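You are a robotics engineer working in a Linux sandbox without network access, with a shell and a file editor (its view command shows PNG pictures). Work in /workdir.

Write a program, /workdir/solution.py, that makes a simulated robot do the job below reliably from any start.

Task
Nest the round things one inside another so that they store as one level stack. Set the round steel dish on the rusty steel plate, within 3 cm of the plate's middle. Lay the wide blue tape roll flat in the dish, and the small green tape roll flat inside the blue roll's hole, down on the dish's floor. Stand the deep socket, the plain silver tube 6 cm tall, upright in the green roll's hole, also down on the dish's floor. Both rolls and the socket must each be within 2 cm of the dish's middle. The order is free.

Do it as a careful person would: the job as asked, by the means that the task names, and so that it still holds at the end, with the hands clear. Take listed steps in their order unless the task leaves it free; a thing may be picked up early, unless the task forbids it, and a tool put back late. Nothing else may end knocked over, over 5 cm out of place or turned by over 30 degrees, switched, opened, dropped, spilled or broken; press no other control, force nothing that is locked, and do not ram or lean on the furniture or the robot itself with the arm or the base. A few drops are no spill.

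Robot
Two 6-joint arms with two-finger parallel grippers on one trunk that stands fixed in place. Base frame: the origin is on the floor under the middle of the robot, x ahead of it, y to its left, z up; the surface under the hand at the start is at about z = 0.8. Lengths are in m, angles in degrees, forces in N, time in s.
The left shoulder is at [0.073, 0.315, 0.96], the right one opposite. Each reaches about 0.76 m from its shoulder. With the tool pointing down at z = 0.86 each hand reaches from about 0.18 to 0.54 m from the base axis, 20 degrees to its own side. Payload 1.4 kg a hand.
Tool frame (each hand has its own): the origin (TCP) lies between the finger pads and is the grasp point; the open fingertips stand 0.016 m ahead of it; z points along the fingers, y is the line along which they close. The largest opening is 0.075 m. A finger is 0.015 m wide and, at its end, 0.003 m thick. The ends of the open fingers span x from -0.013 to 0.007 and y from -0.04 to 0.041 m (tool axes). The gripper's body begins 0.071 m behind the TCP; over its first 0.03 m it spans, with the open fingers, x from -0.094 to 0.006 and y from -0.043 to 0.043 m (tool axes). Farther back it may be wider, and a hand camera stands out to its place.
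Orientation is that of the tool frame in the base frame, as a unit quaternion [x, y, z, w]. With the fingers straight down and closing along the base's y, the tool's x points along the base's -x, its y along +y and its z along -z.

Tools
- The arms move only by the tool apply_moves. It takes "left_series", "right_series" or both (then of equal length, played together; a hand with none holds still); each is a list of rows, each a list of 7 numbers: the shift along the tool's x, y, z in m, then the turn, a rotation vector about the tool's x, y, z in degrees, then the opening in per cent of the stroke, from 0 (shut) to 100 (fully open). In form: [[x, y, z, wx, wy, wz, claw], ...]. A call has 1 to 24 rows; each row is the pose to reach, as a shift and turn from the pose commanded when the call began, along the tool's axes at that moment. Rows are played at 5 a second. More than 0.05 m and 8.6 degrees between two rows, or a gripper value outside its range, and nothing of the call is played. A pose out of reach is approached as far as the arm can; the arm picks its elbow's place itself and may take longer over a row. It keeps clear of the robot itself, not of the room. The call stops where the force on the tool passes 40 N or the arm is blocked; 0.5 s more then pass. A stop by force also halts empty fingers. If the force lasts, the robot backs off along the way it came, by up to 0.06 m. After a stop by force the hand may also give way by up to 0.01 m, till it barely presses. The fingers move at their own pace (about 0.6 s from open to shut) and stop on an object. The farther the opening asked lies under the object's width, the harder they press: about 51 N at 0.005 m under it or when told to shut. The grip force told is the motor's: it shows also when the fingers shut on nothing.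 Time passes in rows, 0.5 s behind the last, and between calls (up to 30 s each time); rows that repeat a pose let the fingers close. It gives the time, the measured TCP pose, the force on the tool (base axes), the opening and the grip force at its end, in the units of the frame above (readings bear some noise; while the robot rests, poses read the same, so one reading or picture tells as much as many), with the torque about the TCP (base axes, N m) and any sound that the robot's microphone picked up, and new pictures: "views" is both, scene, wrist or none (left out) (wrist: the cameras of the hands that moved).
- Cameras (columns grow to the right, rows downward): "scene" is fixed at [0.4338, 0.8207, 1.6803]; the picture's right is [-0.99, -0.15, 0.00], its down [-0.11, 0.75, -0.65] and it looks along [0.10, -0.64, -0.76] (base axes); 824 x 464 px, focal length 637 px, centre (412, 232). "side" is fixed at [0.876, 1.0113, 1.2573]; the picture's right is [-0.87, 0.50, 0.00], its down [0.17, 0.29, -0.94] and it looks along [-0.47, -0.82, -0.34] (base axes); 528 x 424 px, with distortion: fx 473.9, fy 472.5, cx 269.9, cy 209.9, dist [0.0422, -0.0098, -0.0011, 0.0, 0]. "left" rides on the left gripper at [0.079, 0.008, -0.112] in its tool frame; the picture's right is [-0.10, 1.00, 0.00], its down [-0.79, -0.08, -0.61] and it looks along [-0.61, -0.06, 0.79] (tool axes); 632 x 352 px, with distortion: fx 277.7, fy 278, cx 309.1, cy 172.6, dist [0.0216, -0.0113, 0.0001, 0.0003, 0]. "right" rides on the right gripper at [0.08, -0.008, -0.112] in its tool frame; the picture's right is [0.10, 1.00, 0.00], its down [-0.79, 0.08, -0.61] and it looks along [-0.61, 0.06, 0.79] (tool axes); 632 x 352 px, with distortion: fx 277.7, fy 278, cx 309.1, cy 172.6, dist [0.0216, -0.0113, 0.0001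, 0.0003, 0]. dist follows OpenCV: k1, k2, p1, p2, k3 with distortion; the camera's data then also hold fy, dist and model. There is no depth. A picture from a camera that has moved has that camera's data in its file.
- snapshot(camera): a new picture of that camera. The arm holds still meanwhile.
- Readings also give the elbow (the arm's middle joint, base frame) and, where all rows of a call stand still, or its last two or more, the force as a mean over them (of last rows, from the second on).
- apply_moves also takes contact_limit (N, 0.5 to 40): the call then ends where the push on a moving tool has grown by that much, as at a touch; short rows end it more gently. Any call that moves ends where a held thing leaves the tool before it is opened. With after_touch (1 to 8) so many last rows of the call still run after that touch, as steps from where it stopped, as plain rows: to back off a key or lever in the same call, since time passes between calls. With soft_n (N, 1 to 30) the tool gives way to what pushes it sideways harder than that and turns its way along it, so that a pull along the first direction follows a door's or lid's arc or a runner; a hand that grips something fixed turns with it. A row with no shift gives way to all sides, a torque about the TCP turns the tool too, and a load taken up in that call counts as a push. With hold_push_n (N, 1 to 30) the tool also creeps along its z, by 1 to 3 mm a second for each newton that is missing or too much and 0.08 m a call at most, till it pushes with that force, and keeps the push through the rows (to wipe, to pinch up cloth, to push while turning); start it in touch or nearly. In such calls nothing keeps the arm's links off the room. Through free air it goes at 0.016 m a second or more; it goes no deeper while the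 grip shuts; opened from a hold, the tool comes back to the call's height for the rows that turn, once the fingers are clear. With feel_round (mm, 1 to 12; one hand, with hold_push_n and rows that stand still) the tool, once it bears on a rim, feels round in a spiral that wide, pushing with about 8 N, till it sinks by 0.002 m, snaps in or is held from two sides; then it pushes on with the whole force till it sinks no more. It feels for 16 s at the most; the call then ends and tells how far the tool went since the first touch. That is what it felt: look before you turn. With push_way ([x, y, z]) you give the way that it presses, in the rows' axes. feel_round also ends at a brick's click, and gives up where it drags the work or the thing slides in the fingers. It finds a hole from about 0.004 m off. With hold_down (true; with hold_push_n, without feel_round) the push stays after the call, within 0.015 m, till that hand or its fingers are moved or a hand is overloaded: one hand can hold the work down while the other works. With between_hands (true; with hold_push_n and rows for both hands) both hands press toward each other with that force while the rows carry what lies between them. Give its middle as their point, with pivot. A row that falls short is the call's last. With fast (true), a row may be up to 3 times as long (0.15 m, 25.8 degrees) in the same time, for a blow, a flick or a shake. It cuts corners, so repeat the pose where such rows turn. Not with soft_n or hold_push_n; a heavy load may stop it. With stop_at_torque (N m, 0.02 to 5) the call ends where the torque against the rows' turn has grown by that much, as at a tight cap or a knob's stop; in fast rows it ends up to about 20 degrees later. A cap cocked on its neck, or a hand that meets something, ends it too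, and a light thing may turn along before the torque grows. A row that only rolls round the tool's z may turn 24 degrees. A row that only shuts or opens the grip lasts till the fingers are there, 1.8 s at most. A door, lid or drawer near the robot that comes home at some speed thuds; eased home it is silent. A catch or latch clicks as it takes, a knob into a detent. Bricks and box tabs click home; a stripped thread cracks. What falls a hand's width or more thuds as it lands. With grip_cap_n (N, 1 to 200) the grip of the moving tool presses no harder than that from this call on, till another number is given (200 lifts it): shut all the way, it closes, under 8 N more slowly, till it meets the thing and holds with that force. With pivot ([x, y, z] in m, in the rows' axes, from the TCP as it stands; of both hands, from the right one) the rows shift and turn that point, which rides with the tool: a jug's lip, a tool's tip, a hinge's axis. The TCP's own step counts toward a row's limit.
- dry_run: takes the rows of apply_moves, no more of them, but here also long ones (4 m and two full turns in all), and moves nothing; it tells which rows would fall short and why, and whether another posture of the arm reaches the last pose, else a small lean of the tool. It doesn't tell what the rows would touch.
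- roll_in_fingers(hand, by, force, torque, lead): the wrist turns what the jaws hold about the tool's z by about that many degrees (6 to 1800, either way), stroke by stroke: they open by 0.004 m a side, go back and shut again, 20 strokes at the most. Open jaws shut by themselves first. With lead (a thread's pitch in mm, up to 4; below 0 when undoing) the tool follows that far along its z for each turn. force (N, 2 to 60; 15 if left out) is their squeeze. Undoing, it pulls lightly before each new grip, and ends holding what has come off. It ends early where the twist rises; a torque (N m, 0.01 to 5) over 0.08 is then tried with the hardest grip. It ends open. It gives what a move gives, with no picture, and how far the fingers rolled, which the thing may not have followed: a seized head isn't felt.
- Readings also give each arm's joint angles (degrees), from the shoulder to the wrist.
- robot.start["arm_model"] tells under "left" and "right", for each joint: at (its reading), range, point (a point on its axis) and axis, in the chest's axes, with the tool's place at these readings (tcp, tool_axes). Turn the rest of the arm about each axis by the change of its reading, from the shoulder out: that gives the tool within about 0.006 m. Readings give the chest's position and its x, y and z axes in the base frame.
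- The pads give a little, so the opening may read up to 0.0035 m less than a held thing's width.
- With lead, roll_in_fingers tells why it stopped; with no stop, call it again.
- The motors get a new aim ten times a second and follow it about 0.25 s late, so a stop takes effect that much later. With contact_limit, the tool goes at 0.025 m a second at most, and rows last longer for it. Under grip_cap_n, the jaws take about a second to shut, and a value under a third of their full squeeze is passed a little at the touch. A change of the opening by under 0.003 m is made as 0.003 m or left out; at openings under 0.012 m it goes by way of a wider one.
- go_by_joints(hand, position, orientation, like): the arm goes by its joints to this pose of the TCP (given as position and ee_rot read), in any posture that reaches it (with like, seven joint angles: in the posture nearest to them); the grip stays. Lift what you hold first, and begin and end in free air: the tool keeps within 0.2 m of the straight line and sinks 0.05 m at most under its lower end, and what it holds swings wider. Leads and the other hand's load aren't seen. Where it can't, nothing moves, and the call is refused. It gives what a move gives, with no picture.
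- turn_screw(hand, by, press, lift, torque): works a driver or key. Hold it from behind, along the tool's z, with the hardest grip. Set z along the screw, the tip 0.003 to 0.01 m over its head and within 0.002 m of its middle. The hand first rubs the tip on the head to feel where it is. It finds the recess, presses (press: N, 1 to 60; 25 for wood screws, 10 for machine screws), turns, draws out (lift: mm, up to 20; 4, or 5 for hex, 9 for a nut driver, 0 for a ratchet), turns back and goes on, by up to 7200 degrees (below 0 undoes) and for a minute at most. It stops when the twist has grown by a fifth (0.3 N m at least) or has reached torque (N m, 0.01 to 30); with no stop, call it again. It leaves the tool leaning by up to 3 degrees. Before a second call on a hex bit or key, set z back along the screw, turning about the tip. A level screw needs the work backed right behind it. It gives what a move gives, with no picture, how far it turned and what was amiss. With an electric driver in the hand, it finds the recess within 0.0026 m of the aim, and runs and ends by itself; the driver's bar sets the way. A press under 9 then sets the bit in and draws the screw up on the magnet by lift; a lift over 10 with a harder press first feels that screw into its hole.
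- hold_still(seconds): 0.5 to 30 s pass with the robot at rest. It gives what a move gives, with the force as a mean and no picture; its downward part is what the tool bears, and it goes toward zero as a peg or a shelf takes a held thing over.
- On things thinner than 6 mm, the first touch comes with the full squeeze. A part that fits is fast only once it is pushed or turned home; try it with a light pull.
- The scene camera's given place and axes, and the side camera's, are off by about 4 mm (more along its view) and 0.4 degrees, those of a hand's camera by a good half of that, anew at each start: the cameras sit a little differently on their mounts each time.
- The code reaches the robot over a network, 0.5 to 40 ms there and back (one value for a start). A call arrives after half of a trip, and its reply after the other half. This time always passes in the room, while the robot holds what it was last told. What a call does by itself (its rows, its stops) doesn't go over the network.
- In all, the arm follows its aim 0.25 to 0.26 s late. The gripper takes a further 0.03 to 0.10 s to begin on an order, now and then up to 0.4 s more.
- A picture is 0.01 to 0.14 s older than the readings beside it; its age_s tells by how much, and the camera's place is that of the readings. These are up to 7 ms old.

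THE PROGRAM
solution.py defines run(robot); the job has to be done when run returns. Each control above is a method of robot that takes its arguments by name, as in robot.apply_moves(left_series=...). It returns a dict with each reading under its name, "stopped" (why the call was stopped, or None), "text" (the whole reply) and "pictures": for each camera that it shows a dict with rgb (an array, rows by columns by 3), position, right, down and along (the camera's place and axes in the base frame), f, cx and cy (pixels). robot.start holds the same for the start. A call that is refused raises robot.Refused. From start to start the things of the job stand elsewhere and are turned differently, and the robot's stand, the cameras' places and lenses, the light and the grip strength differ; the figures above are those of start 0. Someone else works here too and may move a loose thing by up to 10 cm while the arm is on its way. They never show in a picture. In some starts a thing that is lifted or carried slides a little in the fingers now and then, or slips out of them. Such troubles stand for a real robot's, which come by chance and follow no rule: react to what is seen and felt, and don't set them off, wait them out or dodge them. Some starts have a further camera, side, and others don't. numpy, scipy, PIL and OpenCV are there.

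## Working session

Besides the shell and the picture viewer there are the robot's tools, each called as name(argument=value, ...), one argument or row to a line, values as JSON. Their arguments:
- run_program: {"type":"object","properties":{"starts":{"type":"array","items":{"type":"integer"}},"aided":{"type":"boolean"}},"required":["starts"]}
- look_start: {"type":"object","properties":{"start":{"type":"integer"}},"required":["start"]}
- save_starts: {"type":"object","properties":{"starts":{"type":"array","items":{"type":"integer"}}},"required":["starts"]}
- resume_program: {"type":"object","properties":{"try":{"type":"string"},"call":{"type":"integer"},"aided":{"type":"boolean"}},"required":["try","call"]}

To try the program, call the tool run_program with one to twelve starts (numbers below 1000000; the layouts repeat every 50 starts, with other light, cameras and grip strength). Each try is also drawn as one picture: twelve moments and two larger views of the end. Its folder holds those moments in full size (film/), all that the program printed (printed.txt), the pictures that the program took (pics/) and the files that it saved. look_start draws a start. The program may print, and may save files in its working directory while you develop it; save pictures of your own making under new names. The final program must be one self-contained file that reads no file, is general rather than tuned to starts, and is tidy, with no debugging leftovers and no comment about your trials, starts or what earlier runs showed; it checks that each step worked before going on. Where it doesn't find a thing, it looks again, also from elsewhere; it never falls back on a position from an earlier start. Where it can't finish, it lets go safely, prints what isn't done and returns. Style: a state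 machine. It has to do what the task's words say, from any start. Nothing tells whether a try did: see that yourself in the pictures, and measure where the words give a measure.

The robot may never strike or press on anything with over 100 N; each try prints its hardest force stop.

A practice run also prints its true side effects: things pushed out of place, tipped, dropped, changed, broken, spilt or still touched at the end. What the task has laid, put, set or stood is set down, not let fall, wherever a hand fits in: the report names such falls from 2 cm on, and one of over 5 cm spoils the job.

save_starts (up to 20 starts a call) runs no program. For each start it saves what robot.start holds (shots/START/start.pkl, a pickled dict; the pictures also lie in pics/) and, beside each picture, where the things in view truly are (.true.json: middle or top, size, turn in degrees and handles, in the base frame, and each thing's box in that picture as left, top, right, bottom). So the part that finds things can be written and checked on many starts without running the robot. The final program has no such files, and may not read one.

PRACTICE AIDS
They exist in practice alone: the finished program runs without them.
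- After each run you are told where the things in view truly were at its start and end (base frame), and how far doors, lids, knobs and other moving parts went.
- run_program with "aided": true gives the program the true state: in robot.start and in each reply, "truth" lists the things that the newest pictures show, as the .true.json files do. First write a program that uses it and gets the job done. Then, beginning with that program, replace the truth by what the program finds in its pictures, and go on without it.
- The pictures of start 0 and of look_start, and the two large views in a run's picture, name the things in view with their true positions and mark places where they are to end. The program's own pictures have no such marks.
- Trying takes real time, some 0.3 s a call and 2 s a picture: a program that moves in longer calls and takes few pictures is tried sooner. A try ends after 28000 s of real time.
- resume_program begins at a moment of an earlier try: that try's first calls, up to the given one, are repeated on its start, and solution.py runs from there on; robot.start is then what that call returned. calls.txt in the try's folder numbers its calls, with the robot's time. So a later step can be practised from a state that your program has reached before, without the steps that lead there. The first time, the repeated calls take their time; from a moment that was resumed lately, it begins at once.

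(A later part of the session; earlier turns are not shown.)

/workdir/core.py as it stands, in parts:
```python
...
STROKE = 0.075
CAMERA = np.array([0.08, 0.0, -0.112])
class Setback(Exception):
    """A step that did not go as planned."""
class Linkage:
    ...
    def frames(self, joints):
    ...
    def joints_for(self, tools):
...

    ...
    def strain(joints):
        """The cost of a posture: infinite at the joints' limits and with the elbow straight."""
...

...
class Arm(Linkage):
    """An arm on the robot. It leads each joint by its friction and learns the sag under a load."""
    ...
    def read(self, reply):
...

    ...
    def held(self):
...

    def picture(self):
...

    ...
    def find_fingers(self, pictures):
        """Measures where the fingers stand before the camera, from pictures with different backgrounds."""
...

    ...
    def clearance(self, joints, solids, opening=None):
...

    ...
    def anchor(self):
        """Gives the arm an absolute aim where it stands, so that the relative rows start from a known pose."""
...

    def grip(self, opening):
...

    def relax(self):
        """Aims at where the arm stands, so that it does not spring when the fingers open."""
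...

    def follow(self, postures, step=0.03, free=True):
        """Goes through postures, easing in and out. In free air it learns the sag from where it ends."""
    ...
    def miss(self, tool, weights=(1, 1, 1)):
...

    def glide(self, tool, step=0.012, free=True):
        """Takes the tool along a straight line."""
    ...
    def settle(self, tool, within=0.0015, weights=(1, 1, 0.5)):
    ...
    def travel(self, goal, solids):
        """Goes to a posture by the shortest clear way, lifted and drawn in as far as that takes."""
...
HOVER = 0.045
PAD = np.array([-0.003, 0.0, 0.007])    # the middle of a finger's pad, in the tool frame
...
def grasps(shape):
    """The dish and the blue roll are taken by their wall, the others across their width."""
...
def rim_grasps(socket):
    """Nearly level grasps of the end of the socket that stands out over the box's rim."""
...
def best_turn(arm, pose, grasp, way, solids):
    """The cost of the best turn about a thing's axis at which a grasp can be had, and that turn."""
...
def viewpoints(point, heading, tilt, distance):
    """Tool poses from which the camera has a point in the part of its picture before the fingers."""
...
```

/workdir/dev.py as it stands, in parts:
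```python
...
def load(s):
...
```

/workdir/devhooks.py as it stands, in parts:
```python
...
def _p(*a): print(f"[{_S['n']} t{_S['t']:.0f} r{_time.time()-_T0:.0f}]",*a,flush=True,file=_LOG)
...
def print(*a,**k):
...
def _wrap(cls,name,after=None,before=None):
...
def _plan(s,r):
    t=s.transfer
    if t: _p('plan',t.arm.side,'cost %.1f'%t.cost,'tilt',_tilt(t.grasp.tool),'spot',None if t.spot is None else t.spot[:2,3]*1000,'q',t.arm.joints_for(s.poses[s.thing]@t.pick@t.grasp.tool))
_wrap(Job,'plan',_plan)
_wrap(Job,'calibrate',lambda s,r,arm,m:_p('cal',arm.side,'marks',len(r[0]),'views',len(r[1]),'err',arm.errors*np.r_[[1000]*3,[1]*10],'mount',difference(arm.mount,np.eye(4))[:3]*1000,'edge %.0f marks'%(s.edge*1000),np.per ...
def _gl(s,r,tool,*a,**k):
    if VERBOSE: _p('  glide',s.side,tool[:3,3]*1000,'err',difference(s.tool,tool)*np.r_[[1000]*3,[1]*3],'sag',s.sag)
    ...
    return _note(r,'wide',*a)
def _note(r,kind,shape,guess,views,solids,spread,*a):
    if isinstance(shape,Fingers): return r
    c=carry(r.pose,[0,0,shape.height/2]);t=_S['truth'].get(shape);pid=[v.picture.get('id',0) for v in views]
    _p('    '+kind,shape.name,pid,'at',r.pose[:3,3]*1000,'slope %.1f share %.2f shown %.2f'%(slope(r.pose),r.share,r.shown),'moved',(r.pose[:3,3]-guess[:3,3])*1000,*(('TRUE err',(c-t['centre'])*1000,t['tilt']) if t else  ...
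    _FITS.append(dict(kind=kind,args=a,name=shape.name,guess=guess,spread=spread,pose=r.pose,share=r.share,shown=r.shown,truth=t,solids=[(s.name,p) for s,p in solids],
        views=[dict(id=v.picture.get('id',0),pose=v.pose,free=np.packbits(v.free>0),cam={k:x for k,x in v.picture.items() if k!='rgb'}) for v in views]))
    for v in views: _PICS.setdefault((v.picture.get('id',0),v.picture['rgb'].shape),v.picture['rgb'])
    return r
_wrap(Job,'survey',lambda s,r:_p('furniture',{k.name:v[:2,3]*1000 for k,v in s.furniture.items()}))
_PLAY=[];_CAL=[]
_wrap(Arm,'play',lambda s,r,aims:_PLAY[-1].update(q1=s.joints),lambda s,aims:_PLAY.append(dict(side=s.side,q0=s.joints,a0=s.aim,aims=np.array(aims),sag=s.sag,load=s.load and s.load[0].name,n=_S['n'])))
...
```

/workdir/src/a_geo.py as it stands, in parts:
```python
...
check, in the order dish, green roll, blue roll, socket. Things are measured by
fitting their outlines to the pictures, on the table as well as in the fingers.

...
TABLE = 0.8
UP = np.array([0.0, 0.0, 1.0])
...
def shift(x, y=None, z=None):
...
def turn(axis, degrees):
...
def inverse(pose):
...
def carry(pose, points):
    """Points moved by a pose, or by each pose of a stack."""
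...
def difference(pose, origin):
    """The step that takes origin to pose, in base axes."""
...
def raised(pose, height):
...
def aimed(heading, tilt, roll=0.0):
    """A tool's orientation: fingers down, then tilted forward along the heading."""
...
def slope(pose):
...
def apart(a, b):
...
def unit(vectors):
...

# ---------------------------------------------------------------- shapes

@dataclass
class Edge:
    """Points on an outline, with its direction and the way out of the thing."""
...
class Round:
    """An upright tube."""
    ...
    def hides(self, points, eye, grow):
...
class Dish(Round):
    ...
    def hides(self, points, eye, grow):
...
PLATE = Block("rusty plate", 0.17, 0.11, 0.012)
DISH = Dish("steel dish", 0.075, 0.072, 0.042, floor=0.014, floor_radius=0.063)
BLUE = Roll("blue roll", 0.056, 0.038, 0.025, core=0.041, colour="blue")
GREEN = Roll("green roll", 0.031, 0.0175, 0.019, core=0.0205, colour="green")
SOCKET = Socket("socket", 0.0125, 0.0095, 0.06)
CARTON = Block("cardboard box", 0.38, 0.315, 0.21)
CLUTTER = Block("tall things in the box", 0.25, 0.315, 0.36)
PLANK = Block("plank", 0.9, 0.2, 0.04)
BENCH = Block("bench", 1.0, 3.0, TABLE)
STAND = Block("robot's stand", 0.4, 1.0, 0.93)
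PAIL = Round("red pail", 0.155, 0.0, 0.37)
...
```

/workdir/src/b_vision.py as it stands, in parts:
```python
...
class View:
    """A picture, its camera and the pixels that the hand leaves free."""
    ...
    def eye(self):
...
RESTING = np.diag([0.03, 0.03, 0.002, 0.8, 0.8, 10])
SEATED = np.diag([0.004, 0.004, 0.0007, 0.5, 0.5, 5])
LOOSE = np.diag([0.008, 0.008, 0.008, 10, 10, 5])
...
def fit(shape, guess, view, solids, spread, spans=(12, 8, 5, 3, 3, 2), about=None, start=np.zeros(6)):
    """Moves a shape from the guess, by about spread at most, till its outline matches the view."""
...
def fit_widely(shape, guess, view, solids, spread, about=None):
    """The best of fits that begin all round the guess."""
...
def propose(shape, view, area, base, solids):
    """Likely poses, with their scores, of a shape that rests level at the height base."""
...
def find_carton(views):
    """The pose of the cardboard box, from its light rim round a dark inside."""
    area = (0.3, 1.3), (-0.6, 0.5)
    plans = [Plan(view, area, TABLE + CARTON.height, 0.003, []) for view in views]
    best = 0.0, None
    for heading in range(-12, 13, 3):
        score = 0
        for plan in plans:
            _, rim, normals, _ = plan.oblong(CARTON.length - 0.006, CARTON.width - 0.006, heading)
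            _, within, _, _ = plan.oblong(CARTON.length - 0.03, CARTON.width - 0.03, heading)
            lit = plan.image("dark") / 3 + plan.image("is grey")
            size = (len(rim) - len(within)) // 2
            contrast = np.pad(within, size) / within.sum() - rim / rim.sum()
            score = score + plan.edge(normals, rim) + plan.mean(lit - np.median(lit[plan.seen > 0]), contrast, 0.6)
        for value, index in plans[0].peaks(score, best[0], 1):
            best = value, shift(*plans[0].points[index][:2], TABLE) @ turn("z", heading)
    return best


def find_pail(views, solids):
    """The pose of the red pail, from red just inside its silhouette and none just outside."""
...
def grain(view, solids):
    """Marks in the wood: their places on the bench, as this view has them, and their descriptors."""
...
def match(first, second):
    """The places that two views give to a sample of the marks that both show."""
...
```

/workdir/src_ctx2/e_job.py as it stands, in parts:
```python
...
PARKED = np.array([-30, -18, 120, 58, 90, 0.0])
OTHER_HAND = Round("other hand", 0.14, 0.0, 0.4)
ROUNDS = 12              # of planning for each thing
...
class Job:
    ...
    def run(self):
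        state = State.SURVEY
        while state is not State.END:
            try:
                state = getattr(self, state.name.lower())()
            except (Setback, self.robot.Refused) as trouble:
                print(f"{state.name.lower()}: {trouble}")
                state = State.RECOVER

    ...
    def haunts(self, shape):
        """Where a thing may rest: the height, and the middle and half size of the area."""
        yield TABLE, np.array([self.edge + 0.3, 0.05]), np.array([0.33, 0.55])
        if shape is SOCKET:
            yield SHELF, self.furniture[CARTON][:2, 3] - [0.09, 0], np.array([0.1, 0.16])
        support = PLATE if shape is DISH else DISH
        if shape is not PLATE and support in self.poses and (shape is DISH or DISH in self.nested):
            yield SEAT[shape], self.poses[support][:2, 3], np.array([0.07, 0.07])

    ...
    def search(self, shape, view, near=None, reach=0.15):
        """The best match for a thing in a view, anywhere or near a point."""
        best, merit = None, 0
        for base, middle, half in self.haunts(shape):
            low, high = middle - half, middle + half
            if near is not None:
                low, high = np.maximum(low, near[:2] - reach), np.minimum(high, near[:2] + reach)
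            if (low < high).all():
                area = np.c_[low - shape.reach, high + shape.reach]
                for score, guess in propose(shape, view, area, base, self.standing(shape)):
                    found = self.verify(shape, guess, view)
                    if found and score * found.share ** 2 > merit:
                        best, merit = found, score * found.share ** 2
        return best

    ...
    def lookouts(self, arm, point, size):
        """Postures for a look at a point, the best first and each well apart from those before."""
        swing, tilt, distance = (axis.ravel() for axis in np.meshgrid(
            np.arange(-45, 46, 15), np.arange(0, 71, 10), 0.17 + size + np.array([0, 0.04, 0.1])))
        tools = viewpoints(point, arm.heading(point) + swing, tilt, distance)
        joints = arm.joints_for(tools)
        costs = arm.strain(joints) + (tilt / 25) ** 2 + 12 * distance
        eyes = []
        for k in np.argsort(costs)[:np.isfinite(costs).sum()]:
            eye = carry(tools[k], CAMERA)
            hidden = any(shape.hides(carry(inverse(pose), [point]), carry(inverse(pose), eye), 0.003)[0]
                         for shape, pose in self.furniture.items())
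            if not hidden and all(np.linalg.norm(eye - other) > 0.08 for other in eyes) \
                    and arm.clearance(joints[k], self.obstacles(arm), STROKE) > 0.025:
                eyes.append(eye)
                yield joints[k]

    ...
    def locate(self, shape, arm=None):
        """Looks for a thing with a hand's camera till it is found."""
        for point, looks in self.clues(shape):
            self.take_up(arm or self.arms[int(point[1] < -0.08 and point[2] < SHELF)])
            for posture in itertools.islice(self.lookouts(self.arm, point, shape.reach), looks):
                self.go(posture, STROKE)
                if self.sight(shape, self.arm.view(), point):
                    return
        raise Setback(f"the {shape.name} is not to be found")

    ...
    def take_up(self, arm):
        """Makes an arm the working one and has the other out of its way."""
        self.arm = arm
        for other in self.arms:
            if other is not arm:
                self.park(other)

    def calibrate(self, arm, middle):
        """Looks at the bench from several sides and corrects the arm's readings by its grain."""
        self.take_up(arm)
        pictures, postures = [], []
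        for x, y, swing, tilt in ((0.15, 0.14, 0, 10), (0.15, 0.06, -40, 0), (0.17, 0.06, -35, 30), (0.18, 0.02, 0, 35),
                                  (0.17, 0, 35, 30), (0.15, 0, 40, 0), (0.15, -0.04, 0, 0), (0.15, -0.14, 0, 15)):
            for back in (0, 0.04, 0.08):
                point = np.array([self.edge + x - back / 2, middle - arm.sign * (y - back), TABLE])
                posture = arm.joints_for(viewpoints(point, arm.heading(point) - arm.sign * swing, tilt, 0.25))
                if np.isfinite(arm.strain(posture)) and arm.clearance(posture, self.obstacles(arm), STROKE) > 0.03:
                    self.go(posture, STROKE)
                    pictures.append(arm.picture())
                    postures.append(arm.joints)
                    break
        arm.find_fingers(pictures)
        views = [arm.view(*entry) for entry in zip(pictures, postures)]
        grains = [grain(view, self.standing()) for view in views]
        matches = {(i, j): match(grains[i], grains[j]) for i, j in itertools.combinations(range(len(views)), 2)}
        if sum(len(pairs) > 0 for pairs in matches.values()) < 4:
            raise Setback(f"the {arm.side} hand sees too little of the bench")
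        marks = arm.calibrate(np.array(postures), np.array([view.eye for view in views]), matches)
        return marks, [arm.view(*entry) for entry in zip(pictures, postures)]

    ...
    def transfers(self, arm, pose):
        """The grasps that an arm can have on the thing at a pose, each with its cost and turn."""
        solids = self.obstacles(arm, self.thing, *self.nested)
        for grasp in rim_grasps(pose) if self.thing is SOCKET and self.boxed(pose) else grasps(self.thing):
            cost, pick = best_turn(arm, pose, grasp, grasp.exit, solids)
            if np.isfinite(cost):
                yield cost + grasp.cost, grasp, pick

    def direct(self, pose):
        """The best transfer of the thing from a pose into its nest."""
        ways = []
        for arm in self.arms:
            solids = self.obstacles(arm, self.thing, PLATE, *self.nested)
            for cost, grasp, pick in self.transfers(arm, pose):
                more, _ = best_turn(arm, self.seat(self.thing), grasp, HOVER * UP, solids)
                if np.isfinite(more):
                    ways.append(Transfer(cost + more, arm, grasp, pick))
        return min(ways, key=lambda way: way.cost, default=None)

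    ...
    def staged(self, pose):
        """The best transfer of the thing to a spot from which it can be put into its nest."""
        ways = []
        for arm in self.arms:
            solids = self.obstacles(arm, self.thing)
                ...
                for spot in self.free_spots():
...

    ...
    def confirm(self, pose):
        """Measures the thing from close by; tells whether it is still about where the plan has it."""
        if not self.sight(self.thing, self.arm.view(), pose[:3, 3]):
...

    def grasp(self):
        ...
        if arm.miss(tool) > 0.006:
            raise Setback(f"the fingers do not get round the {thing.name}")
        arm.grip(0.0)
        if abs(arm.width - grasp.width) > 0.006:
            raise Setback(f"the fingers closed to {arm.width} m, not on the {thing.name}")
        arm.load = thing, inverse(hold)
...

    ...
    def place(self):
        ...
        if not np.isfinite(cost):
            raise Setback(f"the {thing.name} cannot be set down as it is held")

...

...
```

View /workdir/v/a.png

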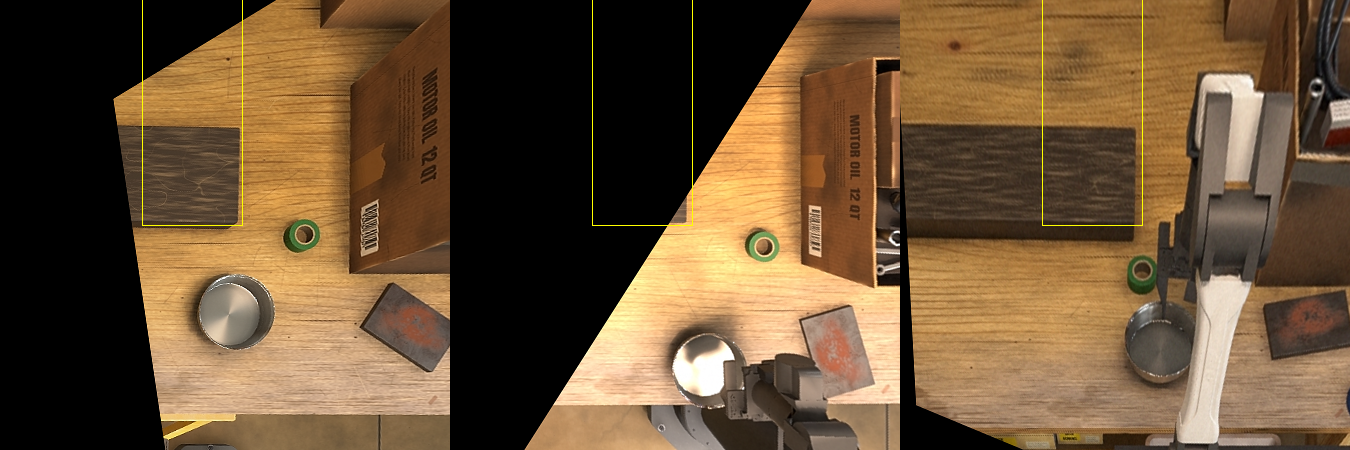

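View /workdir/start0/pics/000_side.png

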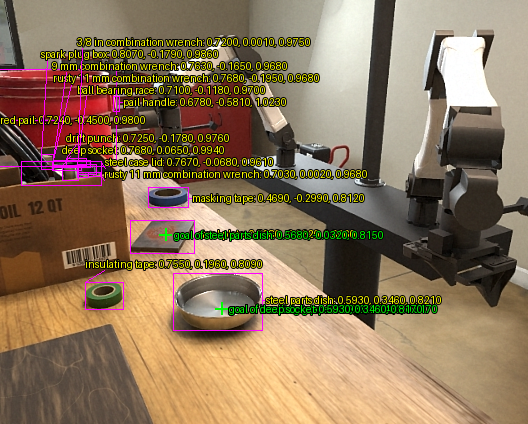

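```bash
cd /workdir && sed -i 's/PLANK = Block("plank", 0.9, 0.2, 0.04)/PLANK = Block("plank", 0.21, 0.9, 0.04)/' src/a_geo.py && rm src/e_job.py && cat > src/e_scene.py <<'E'


# ---------------------------------------------------------------- what stands where

ORDER = (DISH, GREEN, BLUE, SOCKET)
NEST = {DISH: PLATE, GREEN: DISH, BLUE: GREEN, SOCKET: GREEN}
LEEWAY = {DISH: 0.017, GREEN: 0.01, BLUE: 0.011, SOCKET: 0.009}    # from the middle of the nest
SHELF = TABLE + 0.164    # what the things in the box stand on
PARKED = np.array([-30, -18, 120, 58, 90, 0.0])
OTHER_HAND = Round("other hand", 0.14, 0.0, 0.4)


class Scene:
    """The furniture and the things of the job, as last measured."""

    def __init__(self, arms, carton):
        self.arms = arms
        self.edge = carton[0, 3] - CARTON.length / 2 - 0.3    # of the bench, on the robot's side
        self.furniture = {CARTON: carton, PLANK: shift(-0.01, 0.85, 0) @ shift(carton[:3, 3])}
        self.poses = {}

    def standing(self, *without):
        loads = [entry for arm in self.arms for entry in arm.held()]
        return [entry for entry in [*self.furniture.items(), *self.poses.items(), *loads] if entry[0] not in without]

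    def obstacles(self, arm, *without):
        other, = (candidate for candidate in self.arms if candidate is not arm)
        return [(BENCH, shift(self.edge - 0.012 + BENCH.length / 2, 0, 0)), (STAND, shift(-0.04, 0, 0)),
                (CLUTTER, self.furniture[CARTON] @ shift((CARTON.length - CLUTTER.length) / 2, 0, 0)),
                (OTHER_HAND, shift(*other.frames(PARKED)[4][:2, 3], 0.9)),
                *self.standing(*without, *(shape for shape, _ in arm.held()))]

    def room(self, points, *without):
        return np.min([shape.distance(carry(inverse(pose), points)) for shape, pose in self.standing(*without)], 0)

    def boxed(self, pose):
        return CARTON.distance(carry(inverse(self.furniture[CARTON]), pose[:3, 3])) < 0

    def free_spots(self, shape):
        """Places on the bench that leave room round a thing."""
        x, y = np.meshgrid(self.edge + shape.outer + np.arange(0.04, 0.3, 0.025), np.arange(-0.3, 0.46, 0.05))
        spots = np.c_[x.ravel(), y.ravel(), np.full(x.size, TABLE)]
        return shift(spots[self.room(spots, shape) > shape.outer + 0.05])

    # ---- the stack

    def contents(self):
        return [shape for shape in ORDER[1:] if {shape, DISH} <= self.poses.keys()
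                and apart(self.poses[shape], self.poses[DISH]) < DISH.floor_radius]

    def on_floor(self, point):
        """The pose of a thing that stands on the dish's floor under a point."""
        dish = self.poses[DISH]
        return dish @ shift(*carry(inverse(dish), point)[:2], DISH.floor)

    def seat(self, shape):
        """Where a thing belongs. The blue roll has to clear both the green one and the dish's wall."""
        nest = self.poses[NEST[shape]]
        if shape is DISH:
            return shift(carry(nest, PLATE.height * UP))
        middle = 0.7 * nest[:3, 3] + 0.3 * self.poses[DISH][:3, 3] if shape is BLUE else nest[:3, 3]
        return shift(self.on_floor(middle)[:3, 3])

    def in_nest(self, shape):
        """Whether a thing lies level, all the way down and near the middle of its nest."""
        if not {shape, DISH, NEST[shape]} <= self.poses.keys():
            return False
        pose = self.poses[shape]
        covered = set(self.contents()) & set(ORDER[ORDER.index(shape) + 1:])
        return (apart(pose, self.poses[NEST[shape]]) < LEEWAY[shape] * (1.6 if covered else 1) and slope(pose) < 5
                and abs(pose[2, 3] - self.seat(shape)[2, 3]) < 0.008
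                and (shape is DISH or apart(pose, self.poses[DISH]) < 0.02))

    # ---- measuring

    def put(self, shape, pose):
        """Notes the pose of a thing. What is in the dish goes with it."""
        for other in self.contents() if shape is DISH else ():
            self.poses[other] = shift(pose[:3, 3] - self.poses[DISH][:3, 3]) @ self.poses[other]
        self.poses[shape] = pose

    def measure_stack(self, view):
        """Measures the dish, its contents and the plate anew. Returns what the view bears out and what it denies."""
        seen, missed = set(), set()
        for shape in (DISH, *self.contents(), PLATE):
            if shape in self.poses:
                guess, spread = self.poses[shape], RESTING
                if DISH in seen and shape is not PLATE:
                    guess, spread = self.on_floor(guess[:3, 3]), SEATED
                found = fit(shape, guess, view, self.standing(shape), spread)
                if found.share > 0.72 and found.shown > 0.18:
                    self.put(shape, found.pose)
                    seen.add(shape)
                elif found.share < 0.5 and found.shown > 0.15:
                    missed.add(shape)
        return seen, missed

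    def haunts(self, shape):
        """Where a thing may rest: the height, and the middle and half size of the area."""
        yield TABLE, np.array([self.edge + 0.3, 0.05]), np.array([0.33, 0.55])
        if shape is SOCKET:
            yield SHELF, self.furniture[CARTON][:2, 3] - [0.09, 0], np.array([0.09, 0.15])
        if shape is not PLATE and PLATE in self.poses:
            yield TABLE + PLATE.height, self.poses[PLATE][:2, 3], np.array([0.09, 0.09])
        if shape in ORDER[1:] and DISH in self.poses:
            yield self.poses[DISH][2, 3] + DISH.floor, self.poses[DISH][:2, 3], np.array([0.06, 0.06])

    def verify(self, shape, guess, view):
        found = fit(shape, guess, view, self.standing(shape), RESTING)
        return found if found.share > 0.75 and found.shown > 0.25 else None

    def search(self, shape, view, near=None, reach=0.2):
        """The best match for a thing in a view, anywhere or near a point."""
        best, merit = None, 0
        for base, middle, half in self.haunts(shape):
            low, high = middle - half, middle + half
            if near is not None:
                low, high = np.maximum(low, near[:2] - reach), np.minimum(high, near[:2] + reach)
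            if (low < high).all():
                area = np.c_[low - shape.reach, high + shape.reach]
                for score, guess in propose(shape, view, area, base, self.standing(shape)):
                    possible = base == SHELF or self.room(guess[:3, 3] + 0.01 * UP, PLATE, *ORDER) > 0
                    found = possible and self.verify(shape, guess, view)
                    if found and score * found.share ** 2 > merit:
                        best, merit = found, score * found.share ** 2
        return best

    def spot(self, shape, views):
        """Searches views for a thing of which no pose is known; tells whether it is found."""
        for view in views:
            found = shape not in self.poses and self.search(shape, view)
            if found:
                self.poses[shape] = found.pose
        return shape in self.poses

    def sight(self, shape, view, near):
        """Measures a thing where it was, or else near a point; tells whether it is there."""
        found = shape in self.poses and self.verify(shape, self.poses[shape], view)
        found = found or self.search(shape, view, near)
        if not found and shape in self.poses:
            askew = fit_widely(shape, self.poses[shape], view, self.standing(shape), LOOSE)
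            found = askew.share > 0.8 and askew.shown > 0.4 and askew
        if found:
            self.put(shape, found.pose)
        return bool(found)

    def lookouts(self, arm, point, size):
        """Postures for a look at a point, the best first and each well apart from those before."""
        if arm.load:
            level = inverse(arm.load[1]) @ shift(arm.load[1][:3, 3]) @ np.eye(4)
            level[:3, 3] = 0
            orientations, aside = turn("z", np.arange(0, 360, 10)), np.copysign(0.09, arm.load[1][1, 3])
            orientations = orientations @ level
        else:
            swing, tilt, roll = grid(np.arange(-45, 46, 15), np.arange(0, 81, 10), (-90, -45, 0, 45, 90))
            orientations, aside = aimed(arm.heading(point) + swing, tilt, roll), 0.0
        which, distance = grid(np.arange(len(orientations)), 0.17 + size + np.array([0, 0.04, 0.1]))
        tools = viewpoints(point, orientations[which], distance) @ shift(0, aside, 0)
        joints, eyes = arm.joints_for(tools), carry(tools, [CAMERA])[:, 0]
        slant = np.degrees(np.arccos(unit(eyes - point)[:, 2]))
        costs = arm.strain(joints) + (np.maximum(slant - 25, 0) / 20) ** 2 + 12 * distance
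        taken = []
        for k in np.argsort(costs)[:np.isfinite(costs).sum()]:
            if all(np.linalg.norm(eyes[k] - eye) > 0.08 for eye in taken) and not any(
                    shape.hides(carry(inverse(pose), [point]), carry(inverse(pose), eyes[k]), 0.003)[0]
                    for shape, pose in self.furniture.items()
            ) and arm.clearance(joints[k], self.obstacles(arm), STROKE) > 0.025:
                taken.append(eyes[k])
                yield joints[k]
E
python3 - <<'E'
import re
s=open('src/e_scene.py').read()
s=s.replace('''            level = inverse(arm.load[1]) @ shift(arm.load[1][:3, 3]) @ np.eye(4)
            level[:3, 3] = 0
            orientations, aside = turn("z", np.arange(0, 360, 10)), np.copysign(0.09, arm.load[1][1, 3])
            orientations = orientations @ level
''','''            lie = arm.load[1]
            orientations = turn("z", np.arange(0, 360, 10)) @ inverse(lie) @ shift(lie[:3, 3])
            aside = np.copysign(0.09, lie[1, 3])
''')
open('src/e_scene.py','w').write(s)
s=open('src/a_geo.py').read()
s=s.replace('''

# ---------------------------------------------------------------- shapes
''','''

def grid(*axes):
    """All combinations of some values, as one flat array for each axis."""
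    return [axis.ravel() for axis in np.meshgrid(*axes)]


# ---------------------------------------------------------------- shapes
''')
open('src/a_geo.py','w').write(s)
E
cat > src/f_job.py <<'E'


# ---------------------------------------------------------------- the job

ROUNDS = 10      # of planning for each thing
SETBACKS = 12    # after which the job is given up


class State(Enum):
    SURVEY = auto()
    CHOOSE = auto()
    PLAN = auto()
    DRAG = auto()
    GRASP = auto()
    PLACE = auto()
    CHECK = auto()
    RECOVER = auto()
    FINISH = auto()
    END = auto()


@dataclass
class Transfer:
    cost: float
    arm: Arm
    grasp: Grasp
    pick: np.ndarray           # the turn about the thing's axis at which it is taken
    spot: np.ndarray = None    # where it is set down for a new grasp, if not in its nest
    attempts: int = 0          # at setting it down


class Job:
    def __init__(self, robot):
        self.robot = robot
        self.arms = [Arm(robot, side) for side in ("left", "right")]
        self.arm = self.arms[0]
        self.scene = self.thing = self.transfer = None
        self.surveyed = False
        self.seen_by = {}    # the arm whose camera last measured each thing
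        self.nested = set()
        self.rounds = dict.fromkeys(ORDER, 0)
        self.setbacks = 0

    def run(self):
        state = State.SURVEY
        while state is not State.END:
            try:
                state = getattr(self, state.name.lower())()
            except (Setback, self.robot.Refused) as trouble:
                print(f"{state.name.lower()}: {trouble}")
                self.setbacks += 1
                state = State.RECOVER if self.setbacks < SETBACKS + 6 else State.END
        left = [shape.name for shape in ORDER if shape not in self.nested]
        print("Not in place: " + ", ".join(left) if left else "All four things are nested on the plate.")

    # ---- moving

    def go(self, posture, opening=None):
        if opening is not None and not self.arm.load:
            self.arm.opening = opening
        self.arm.travel(posture, self.scene.obstacles(self.arm))

    def park(self, arm):
        if np.abs(arm.joints - PARKED).max() > 5:
            arm.travel(PARKED, self.scene.obstacles(arm))

    def take_up(self, arm):
        """Makes an arm the working one and has the other out of its way."""
        for other in self.arms:
            if other is not arm:
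                self.arm = other
                self.park(other)
        self.arm = arm

    # ---- looking

    def fixed_views(self):
        return [View(self.robot.snapshot(camera=name)["pictures"][name])
                for name in ("scene", "side") if name in self.robot.start["pictures"]]

    def looks(self, point, size, count):
        for posture in itertools.islice(self.scene.lookouts(self.arm, point, size), count):
            self.go(posture, STROKE)
            yield self.arm.view()

    def sight(self, shape, view, near):
        there = self.scene.sight(shape, view, near)
        self.seen_by[shape] = self.arm if there else None
        return there

    def clues(self, shape):
        """Points to look at for a thing, and how often: where it was, where the fixed cameras have it, all over."""
        scene, top = self.scene, shape.height * UP
        if shape in scene.poses:
            yield carry(scene.poses[shape], top), 2
            del scene.poses[shape]
        if not self.arm.load:
            self.park(self.arm)
        for view in self.fixed_views():
            if scene.spot(shape, [view]):
                yield carry(scene.poses[shape], top), 2
                del scene.poses[shape]
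        if shape is SOCKET:
            for y in (0.11, -0.05):
                yield carry(scene.furniture[CARTON], [-0.11, y, CARTON.height + 0.015]), 2
        for x, y in ((0.15, 0.3), (0.38, 0.3), (0.15, 0.1), (0.15, -0.1), (0.15, -0.3), (0.15, 0.5)):
            yield np.array([scene.edge + x, y, TABLE + 0.02]), 1

    def locate(self, shape, arm=None):
        """Looks for a thing with a hand's camera till it is found."""
        for point, count in self.clues(shape):
            self.take_up(arm or self.arms[int(point[1] < -0.08 and point[2] < SHELF)])
            if any(self.sight(shape, view, point) for view in self.looks(point, shape.reach, count)):
                return
        raise Setback(f"the {shape.name} is not to be found")

    def confirm(self, pose):
        """Measures the thing from close by; tells whether it is still about where the plan has it."""
        if not self.sight(self.thing, self.arm.view(), pose[:3, 3]):
            return False
        change = difference(self.scene.poses[self.thing], pose)
        return np.linalg.norm(change[:3]) < 0.015 and np.linalg.norm(change[3:]) < 10

    def inspect(self, view):
        """Measures how the thing lies in the fingers; tells whether it is seen there."""
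        arm = self.arm
        (thing, pose), = arm.held()
        spread = np.kron(np.eye(2), arm.tool[:3, :3]) * [0.003, 0.001, 0.003, 4, 5, 3]
        found = fit_widely(thing, pose, view, self.scene.standing(thing), spread, carry(arm.tool, PAD))
        if found.share > 0.65:
            arm.load = thing, inverse(arm.tool) @ found.pose
        return found.share > 0.65

    def calibrate(self, arm, middle):
        """Looks at the bench from several sides and corrects the arm's readings by its grain."""
        self.take_up(arm)
        scene, pictures, postures = self.scene, [], []
        for x, y, swing, tilt in ((0.15, 0.14, 0, 10), (0.15, 0.06, -40, 0), (0.17, 0.06, -35, 30), (0.18, 0.02, 0, 35),
                                  (0.17, 0, 35, 30), (0.15, 0, 40, 0), (0.15, -0.04, 0, 0), (0.15, -0.14, 0, 15)):
            for back in (0, 0.04, 0.08):
                point = np.array([scene.edge + x - back / 2, middle - arm.sign * (y - back), TABLE])
                posture = arm.joints_for(viewpoints(point, aimed(arm.heading(point) - arm.sign * swing, tilt), 0.25))
                if np.isfinite(arm.strain(posture)) and arm.clearance(posture, scene.obstacles(arm), STROKE) > 0.03:
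                    self.go(posture, STROKE)
                    pictures.append(arm.picture())
                    postures.append(arm.joints)
                    break
        arm.find_fingers(pictures)
        views = [arm.view(*entry) for entry in zip(pictures, postures)]
        grains = [grain(view, scene.standing()) for view in views]
        matches = {(i, j): match(grains[i], grains[j]) for i, j in itertools.combinations(range(len(views)), 2)}
        if sum(len(pairs) > 0 for pairs in matches.values()) < 4:
            raise Setback(f"the {arm.side} hand sees too little of the bench")
        arm.calibrate(np.array(postures), np.array([view.eye for view in views]), matches)
        return [arm.view(*entry) for entry in zip(pictures, postures)]

    # ---- planning

    def neighbours(self, pose):
        """The parts of the stack among which the fingers have to work at a pose."""
        poses = self.scene.poses
        if DISH in poses and apart(pose, poses[DISH]) < DISH.floor_radius:
            return DISH, PLATE, *self.scene.contents()
        return (PLATE,) if pose[2, 3] > TABLE + 0.008 else ()

    def holds(self, arm, pose):
        """The grasps that an arm can have on the thing at a pose, each with its cost and turn."""
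        scene, thing, near = self.scene, self.thing, self.neighbours(pose)
        solids = scene.obstacles(arm, thing, *near)
        for grasp in rim_grasps(pose) if thing is SOCKET and scene.boxed(pose) else grasps(thing):
            if set(near) - {thing, PLATE}:
                grasp = replace(grasp, opening=grasp.release)
            cost, pick = best_turn(arm, pose, grasp, grasp.exit, solids)
            if np.isfinite(cost):
                yield cost + grasp.cost, grasp, pick

    def landing(self, arm, goal, grasp):
        """The cost of setting the thing down at a goal with a grasp, and the best turn for that."""
        solids = self.scene.obstacles(arm, self.thing, *self.neighbours(goal))
        return best_turn(arm, raised(goal, 0.003), grasp, HOVER * UP, solids)

    def direct(self, pose):
        """The best transfer of the thing from a pose into its nest."""
        seat = self.scene.seat(self.thing)
        ways = [Transfer(cost + self.landing(arm, seat, grasp)[0], arm, grasp, pick)
                for arm in self.arms for cost, grasp, pick in self.holds(arm, pose)]
        return min((way for way in ways if np.isfinite(way.cost)), key=lambda way: way.cost, default=None)

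    def stopovers(self, arm, pose, cost, grasp, pick):
        """Transfers to free spots on the bench."""
        for spot in self.scene.free_spots(self.thing):
            more = self.landing(arm, spot, grasp)[0] + 0.1 / (spot[0, 3] - self.scene.edge) + 3 * apart(spot, pose)
            if np.isfinite(more):
                yield Transfer(cost + more, arm, grasp, pick, spot)

    def staged(self, pose):
        """The best transfer of the thing to a spot from which it can be put into its nest."""
        ways = [way for arm in self.arms for hold in sorted(self.holds(arm, pose), key=lambda hold: hold[0])[:3]
                for way in self.stopovers(arm, pose, *hold)]
        return next((way for way in sorted(ways, key=lambda way: way.cost)[:40] if self.direct(way.spot)), None)

    def as_held(self):
        return replace(self.transfer.grasp, tool=inverse(self.arm.load[1]))

    def goal(self):
        """Where the thing is to go. The blue roll leaves more room on the side of the fingers."""
        if self.transfer.spot is not None:
            return self.transfer.spot
        aside = 0.0025 * unit((self.arm.tool - self.arm.held()[0][1])[:3, 3] * [1, 1, 0])
        return shift(aside * (self.thing is BLUE)) @ self.scene.seat(self.thing)

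    def hooks(self, arm, pose):
        """Ways to reach into the thing with shut fingers: the cost, the tool from the thing and the heading."""
        swing, tilt, roll = grid(np.arange(-30, 31, 10), np.arange(25, 66, 5), np.arange(-75, 76, 15))
        headings = arm.heading(pose[:3, 3]) + swing
        hooks = (turn("z", headings) @ shift(0.025 - self.thing.inner, 0, self.thing.height - 0.01)
                 @ aimed(0, tilt, roll) @ shift(0.001, 0, -0.016))
        joints = arm.joints_for(shift(pose[:3, 3]) @ hooks)
        costs = arm.strain(joints) + (tilt / 25) ** 2
        clear = arm.clearance(joints, self.scene.obstacles(arm, self.thing), 0.0) > 0.004
        return [(costs[k], arm, hooks[k], headings[k]) for k in np.flatnonzero(clear & np.isfinite(costs))]

    # ---- the states

    def survey(self):
        left, right = self.arms
        for arm in self.arms:
            arm.anchor()
            if self.scene is None:
                arm.follow([np.r_[arm.joints[0], PARKED[1:]], PARKED])
            else:
                self.park(arm)
        views = self.fixed_views()
        carton = find_carton(views)
        if carton is None:
            raise Setback("the cardboard box is not to be seen")
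        self.scene = scene = Scene(self.arms, carton)
        glance = right.picture(), right.joints
        pail = scene.furniture[PAIL] = find_pail([views[0], right.view(*glance)], scene.standing())
        for shape in (BLUE, GREEN, DISH, PLATE):
            scene.spot(shape, views)
        scene.furniture[PAIL] = shift(0.09 * unit((right.base - pail[:3, 3]) * [1, 1, 0])) @ pail
        close = self.calibrate(right, -0.12)
        scene.furniture[PAIL] = find_pail([views[0], right.view(*glance), *close[:2]], scene.standing(PAIL))
        close += self.calibrate(left, 0.2)
        for shape in (BLUE, GREEN, DISH, PLATE):
            scene.spot(shape, close)
        self.surveyed = True
        return State.CHOOSE

    def choose(self):
        waiting = [shape for shape in ORDER if shape not in self.nested]
        if not waiting or self.setbacks >= SETBACKS or self.rounds[waiting[0]] >= ROUNDS:
            return State.FINISH
        self.thing = waiting[0]
        self.rounds[self.thing] += 1
        return State.PLAN

    def plan(self):
        scene, thing, nest = self.scene, self.thing, NEST[self.thing]
        for shape in (*([] if thing is DISH else [DISH]), nest, thing):
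            if not self.seen_by.get(shape) or shape not in scene.poses:
                self.locate(shape)
        pose = scene.poses[thing]
        self.transfer = (None if scene.boxed(pose) else self.direct(pose)) or self.staged(pose)
        if not self.transfer:
            return State.DRAG
        self.take_up(self.transfer.arm)
        if thing is DISH and self.seen_by[nest] is not self.arm:
            self.locate(nest, self.arm)
        if scene.boxed(pose) and self.seen_by[thing] is not self.arm:
            self.locate(thing, self.arm)
        return State.GRASP

    def drag(self):
        """Hooks the shut fingers into a thing that is out of reach and draws it to where it can be grasped."""
        scene, thing = self.scene, self.thing
        pose = scene.poses[thing]
        ways = [way for arm in self.arms for way in self.hooks(arm, pose)] if thing is not SOCKET else []
        for _, arm, hook, heading in sorted(ways, key=lambda way: way[0])[:30]:
            for length, veer in itertools.product((0.08, 0.12, 0.16, 0.2), (0, -20, 20)):
                way = carry(turn("z", heading + veer), [-length, 0, 0])
                path = shift(pose[:3, 3] + np.linspace(0, 1, 5)[:, None] * way)
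                joints = arm.joints_for(np.concatenate([path @ hook, raised(path[[0, -1]], 0.03) @ hook]))
                if np.isfinite(arm.strain(joints)).all() and scene.room(path[1:, :3, 3], thing).min() > thing.outer + 0.01 \
                        and arm.clearance(joints, scene.obstacles(arm, thing), 0.0).min() > 0.003 \
                        and self.direct(shift(-0.25 * way) @ path[-1]):
                    self.pull(arm, hook, way)
                    return State.CHOOSE
        raise Setback(f"no grasp fits the {thing.name} where it is")

    def pull(self, arm, hook, way):
        poses, thing = self.scene.poses, self.thing
        self.take_up(arm)
        self.go(arm.joints_for(raised(shift(poses[thing][:3, 3]) @ hook, 0.03)), 0.0)
        if self.confirm(poses[thing]):
            tool = shift(poses[thing][:3, 3]) @ hook
            arm.settle(raised(tool, 0.016))
            for part in (0, 0.33, 0.67, 1):
                arm.glide(shift(part * way) @ tool)
            arm.glide(shift(0.96 * way + 0.035 * UP) @ tool)
            poses[thing], self.seen_by[thing] = shift(way) @ poses[thing], None

    def grasp(self):
        scene, thing, arm, grasp = self.scene, self.thing, self.arm, self.transfer.grasp
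        hold, pose = self.transfer.pick @ grasp.tool, scene.poses[thing]
        self.go(arm.joints_for(shift(grasp.exit) @ pose @ hold), grasp.opening)
        if not scene.boxed(pose) and not self.confirm(pose):
            return State.CHOOSE
        tool = scene.poses[thing] @ hold
        arm.settle(shift(0.5 * grasp.exit) @ tool)
        arm.glide(tool)
        arm.settle(tool, 0.0015)
        if arm.miss(tool) > 0.006:
            raise Setback(f"the fingers do not get round the {thing.name}")
        arm.grip(0.0)
        if abs(arm.width - grasp.width) > 0.006:
            raise Setback(f"the fingers closed to {arm.width} m, not on the {thing.name}")
        for shape in (thing, *(scene.contents() if thing is DISH else ())):
            del scene.poses[shape]
        arm.load = thing, inverse(hold)
        arm.glide(shift(grasp.exit) @ arm.tool)
        arm.settle(shift(grasp.exit) @ tool, 0.006, (1, 1, 1))
        if not self.inspect(arm.view()):
            raise Setback(f"the {thing.name} is not seen in the fingers")
        return State.PLACE

    def place(self):
        scene, thing, arm, transfer = self.scene, self.thing, self.arm, self.transfer
        nest = NEST[thing] if transfer.spot is None else None
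        transfer.attempts += 1
        cost, put = self.landing(arm, self.goal(), self.as_held())
        if not np.isfinite(cost):
            raise Setback(f"the {thing.name} cannot be set down as it is held")

        def tool(height):
            return raised(self.goal(), height) @ put @ inverse(arm.load[1])

        self.go(arm.joints_for(tool(HOVER)))
        borne_out = not nest or transfer.attempts > 1
        for height in (HOVER, 0.028):
            arm.settle(tool(height), 0.003)
            view = arm.view()
            self.inspect(view)
            seen, missed = scene.measure_stack(view) if nest else ((), ())
            borne_out = nest in seen or (borne_out and nest not in missed)
            if nest in missed:
                break
        if not borne_out:
            arm.glide(tool(HOVER))
            for shape in dict.fromkeys((nest,) if thing is DISH else (DISH, nest)):
                self.locate(shape, arm)
            return State.PLACE if transfer.attempts < 3 else State.RECOVER
        if nest and thing is not DISH:
            arm.settle(tool(0.024), 0.0012, (1, 1, 0.3))
        arm.glide(tool(0.005), 0.006)
        arm.settle(tool(0.005), 0.002, (1, 1, 0))
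        arm.glide(tool(-0.002 if nest else -0.005), 0.004, free=False)
        self.inspect(arm.view())
        (_, pose), = arm.held()
        if pose[2, 3] > self.goal()[2, 3] + 0.009 or slope(pose) > 9:
            raise Setback(f"the {thing.name} does not go down level")
        self.let_go()
        return State.CHECK

    def let_go(self):
        arm = self.arm
        arm.relax()
        (thing, pose), = arm.held()
        arm.grip(self.transfer.grasp.release)
        arm.load, self.scene.poses[thing], self.seen_by[thing] = None, pose, None
        arm.glide(raised(arm.tool, HOVER), 0.008)

    def check(self):
        """Looks at the stack from up to three sides and notes what is well nested."""
        scene = self.scene
        if self.transfer.spot is not None:
            self.locate(self.thing, self.arm)
            return State.CHOOSE
        expected, self.nested = self.nested | {self.thing}, set()
        point = carry(scene.poses[DISH], DISH.height * UP)
        for view in self.looks(point, DISH.outer - 0.03, 3):
            if self.sight(DISH, view, point):
                for shape in expected - scene.poses.keys():
                    scene.sight(shape, view, point)
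                seen, missed = scene.measure_stack(view)
                if PLATE in missed:
                    seen.discard(DISH)
                    self.seen_by[PLATE] = None
                self.nested |= {shape for shape in seen & expected if scene.in_nest(shape)}
            if self.nested == expected:
                break
        for shape in expected:
            self.seen_by[shape] = self.arm if shape in self.nested else None
        return State.CHOOSE

    def recover(self):
        """Frees the hand, finds out whether it still holds the thing and picks the way on."""
        arm, scene, transfer = self.arm, self.scene, self.transfer
        if not self.surveyed:
            return State.SURVEY if self.setbacks < 3 else State.FINISH
        arm.grip(arm.opening if arm.load or not transfer else max(arm.opening, transfer.grasp.opening))
        if arm.load and (arm.width < transfer.grasp.width - 0.005
                         or (self.thing is DISH and not self.inspect(arm.view()))):
            (thing, pose), = arm.held()
            arm.load, scene.poses[thing] = None, shift(*pose[:2, 3], SHELF if scene.boxed(pose) else TABLE)
            arm.grip(transfer.grasp.release)
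        if arm.clearance(arm.joints, scene.obstacles(arm)) < 0.012:
            arm.glide(raised(arm.tool, HOVER))
        arm.anchor()
        self.seen_by.clear()
        if not arm.load:
            return State.CHOOSE
        if transfer.attempts >= 2 or self.setbacks >= SETBACKS or not {DISH, NEST[self.thing]} - {self.thing} <= scene.poses.keys():
            ways = self.stopovers(arm, arm.tool, 0.0, self.as_held(), transfer.pick)
            transfer.spot = min(ways, key=lambda way: way.cost, default=transfer).spot
        return State.PLACE

    def finish(self):
        for arm in self.arms if self.scene else ():
            self.arm = arm
            self.park(arm)
        return State.END


def run(robot):
    Job(robot).run()
E
python3 - <<'E'
s=open('src/b_vision.py').read()
s=s.replace('''            best = value, shift(*plans[0].points[index][:2], TABLE) @ turn("z", heading)
    return best
''','''            best = value, shift(*plans[0].points[index][:2], TABLE) @ turn("z", heading)
    return best[1]
''')
open('src/b_vision.py','w').write(s)
s=open('devhooks.py').read()
s=s.replace("s.poses[s.thing]@t.pick","s.scene.poses[s.thing]@t.pick")
a=s.index("_wrap(Job,'calibrate'");b=s.index("def _gl(")
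s=s[:a]+"_wrap(Job,'calibrate',lambda s,r,arm,m:_p('cal',arm.side,'views',len(r),'bias',arm.bias,'mount',difference(arm.mount,np.eye(4))[:3]*1000,'edge %.0f'%(s.scene.edge*1000)))\n"+s[b:]
s=s.replace("def _note(r,kind,shape,guess,views,solids,spread,*a):\n    if isinstance(shape,Fingers): return r\n","def _note(r,kind,shape,guess,view,solids,spread,*a):\n    if isinstance(shape,Fingers): return r\n    views=[view];kind='seat' if spread is SEATED else kind\n")
s=s.replace("s.furniture.items()","s.scene.furniture.items()")
s=s.replace("_PLAY=[];","_wrap(Job,'check',lambda s,r:_p('nested',[k.name for k in ORDER if k in s.nested]))\n_PLAY=[];")
open('devhooks.py','w').write(s)
E
./build.sh devhooks.py; cat mock.py | head -60; python3 - <<'E'
from dev import *
import core as C
sc=[]
for s in range(0,40,3):
    d,T=load(s);V=[C.View(d['pictures'][n]) for n in('scene','side') if n in d['pictures']]
    import re
    src=open('core.py').read()
print('ok')
E
```

```text
import pickle,sys,json,numpy as np,time
from dev import load
from scipy.spatial.transform import Rotation as Rot
class Robot:
    class Refused(Exception): pass
    def __init__(s,n):
        s.start,T=load(n);s.start['truth']=list(T.values());s.n=0
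    def apply_moves(s,**k):
        s.n+=1;return dict(s.start)
import solution,io,contextlib,signal
for n in (0,3,4,13):
    r=Robot(n);t=time.time();signal.alarm(60)
    with contextlib.redirect_stdout(io.StringIO()): solution.run(r)
    print(n,r.n,time.time()-t)
ok
```

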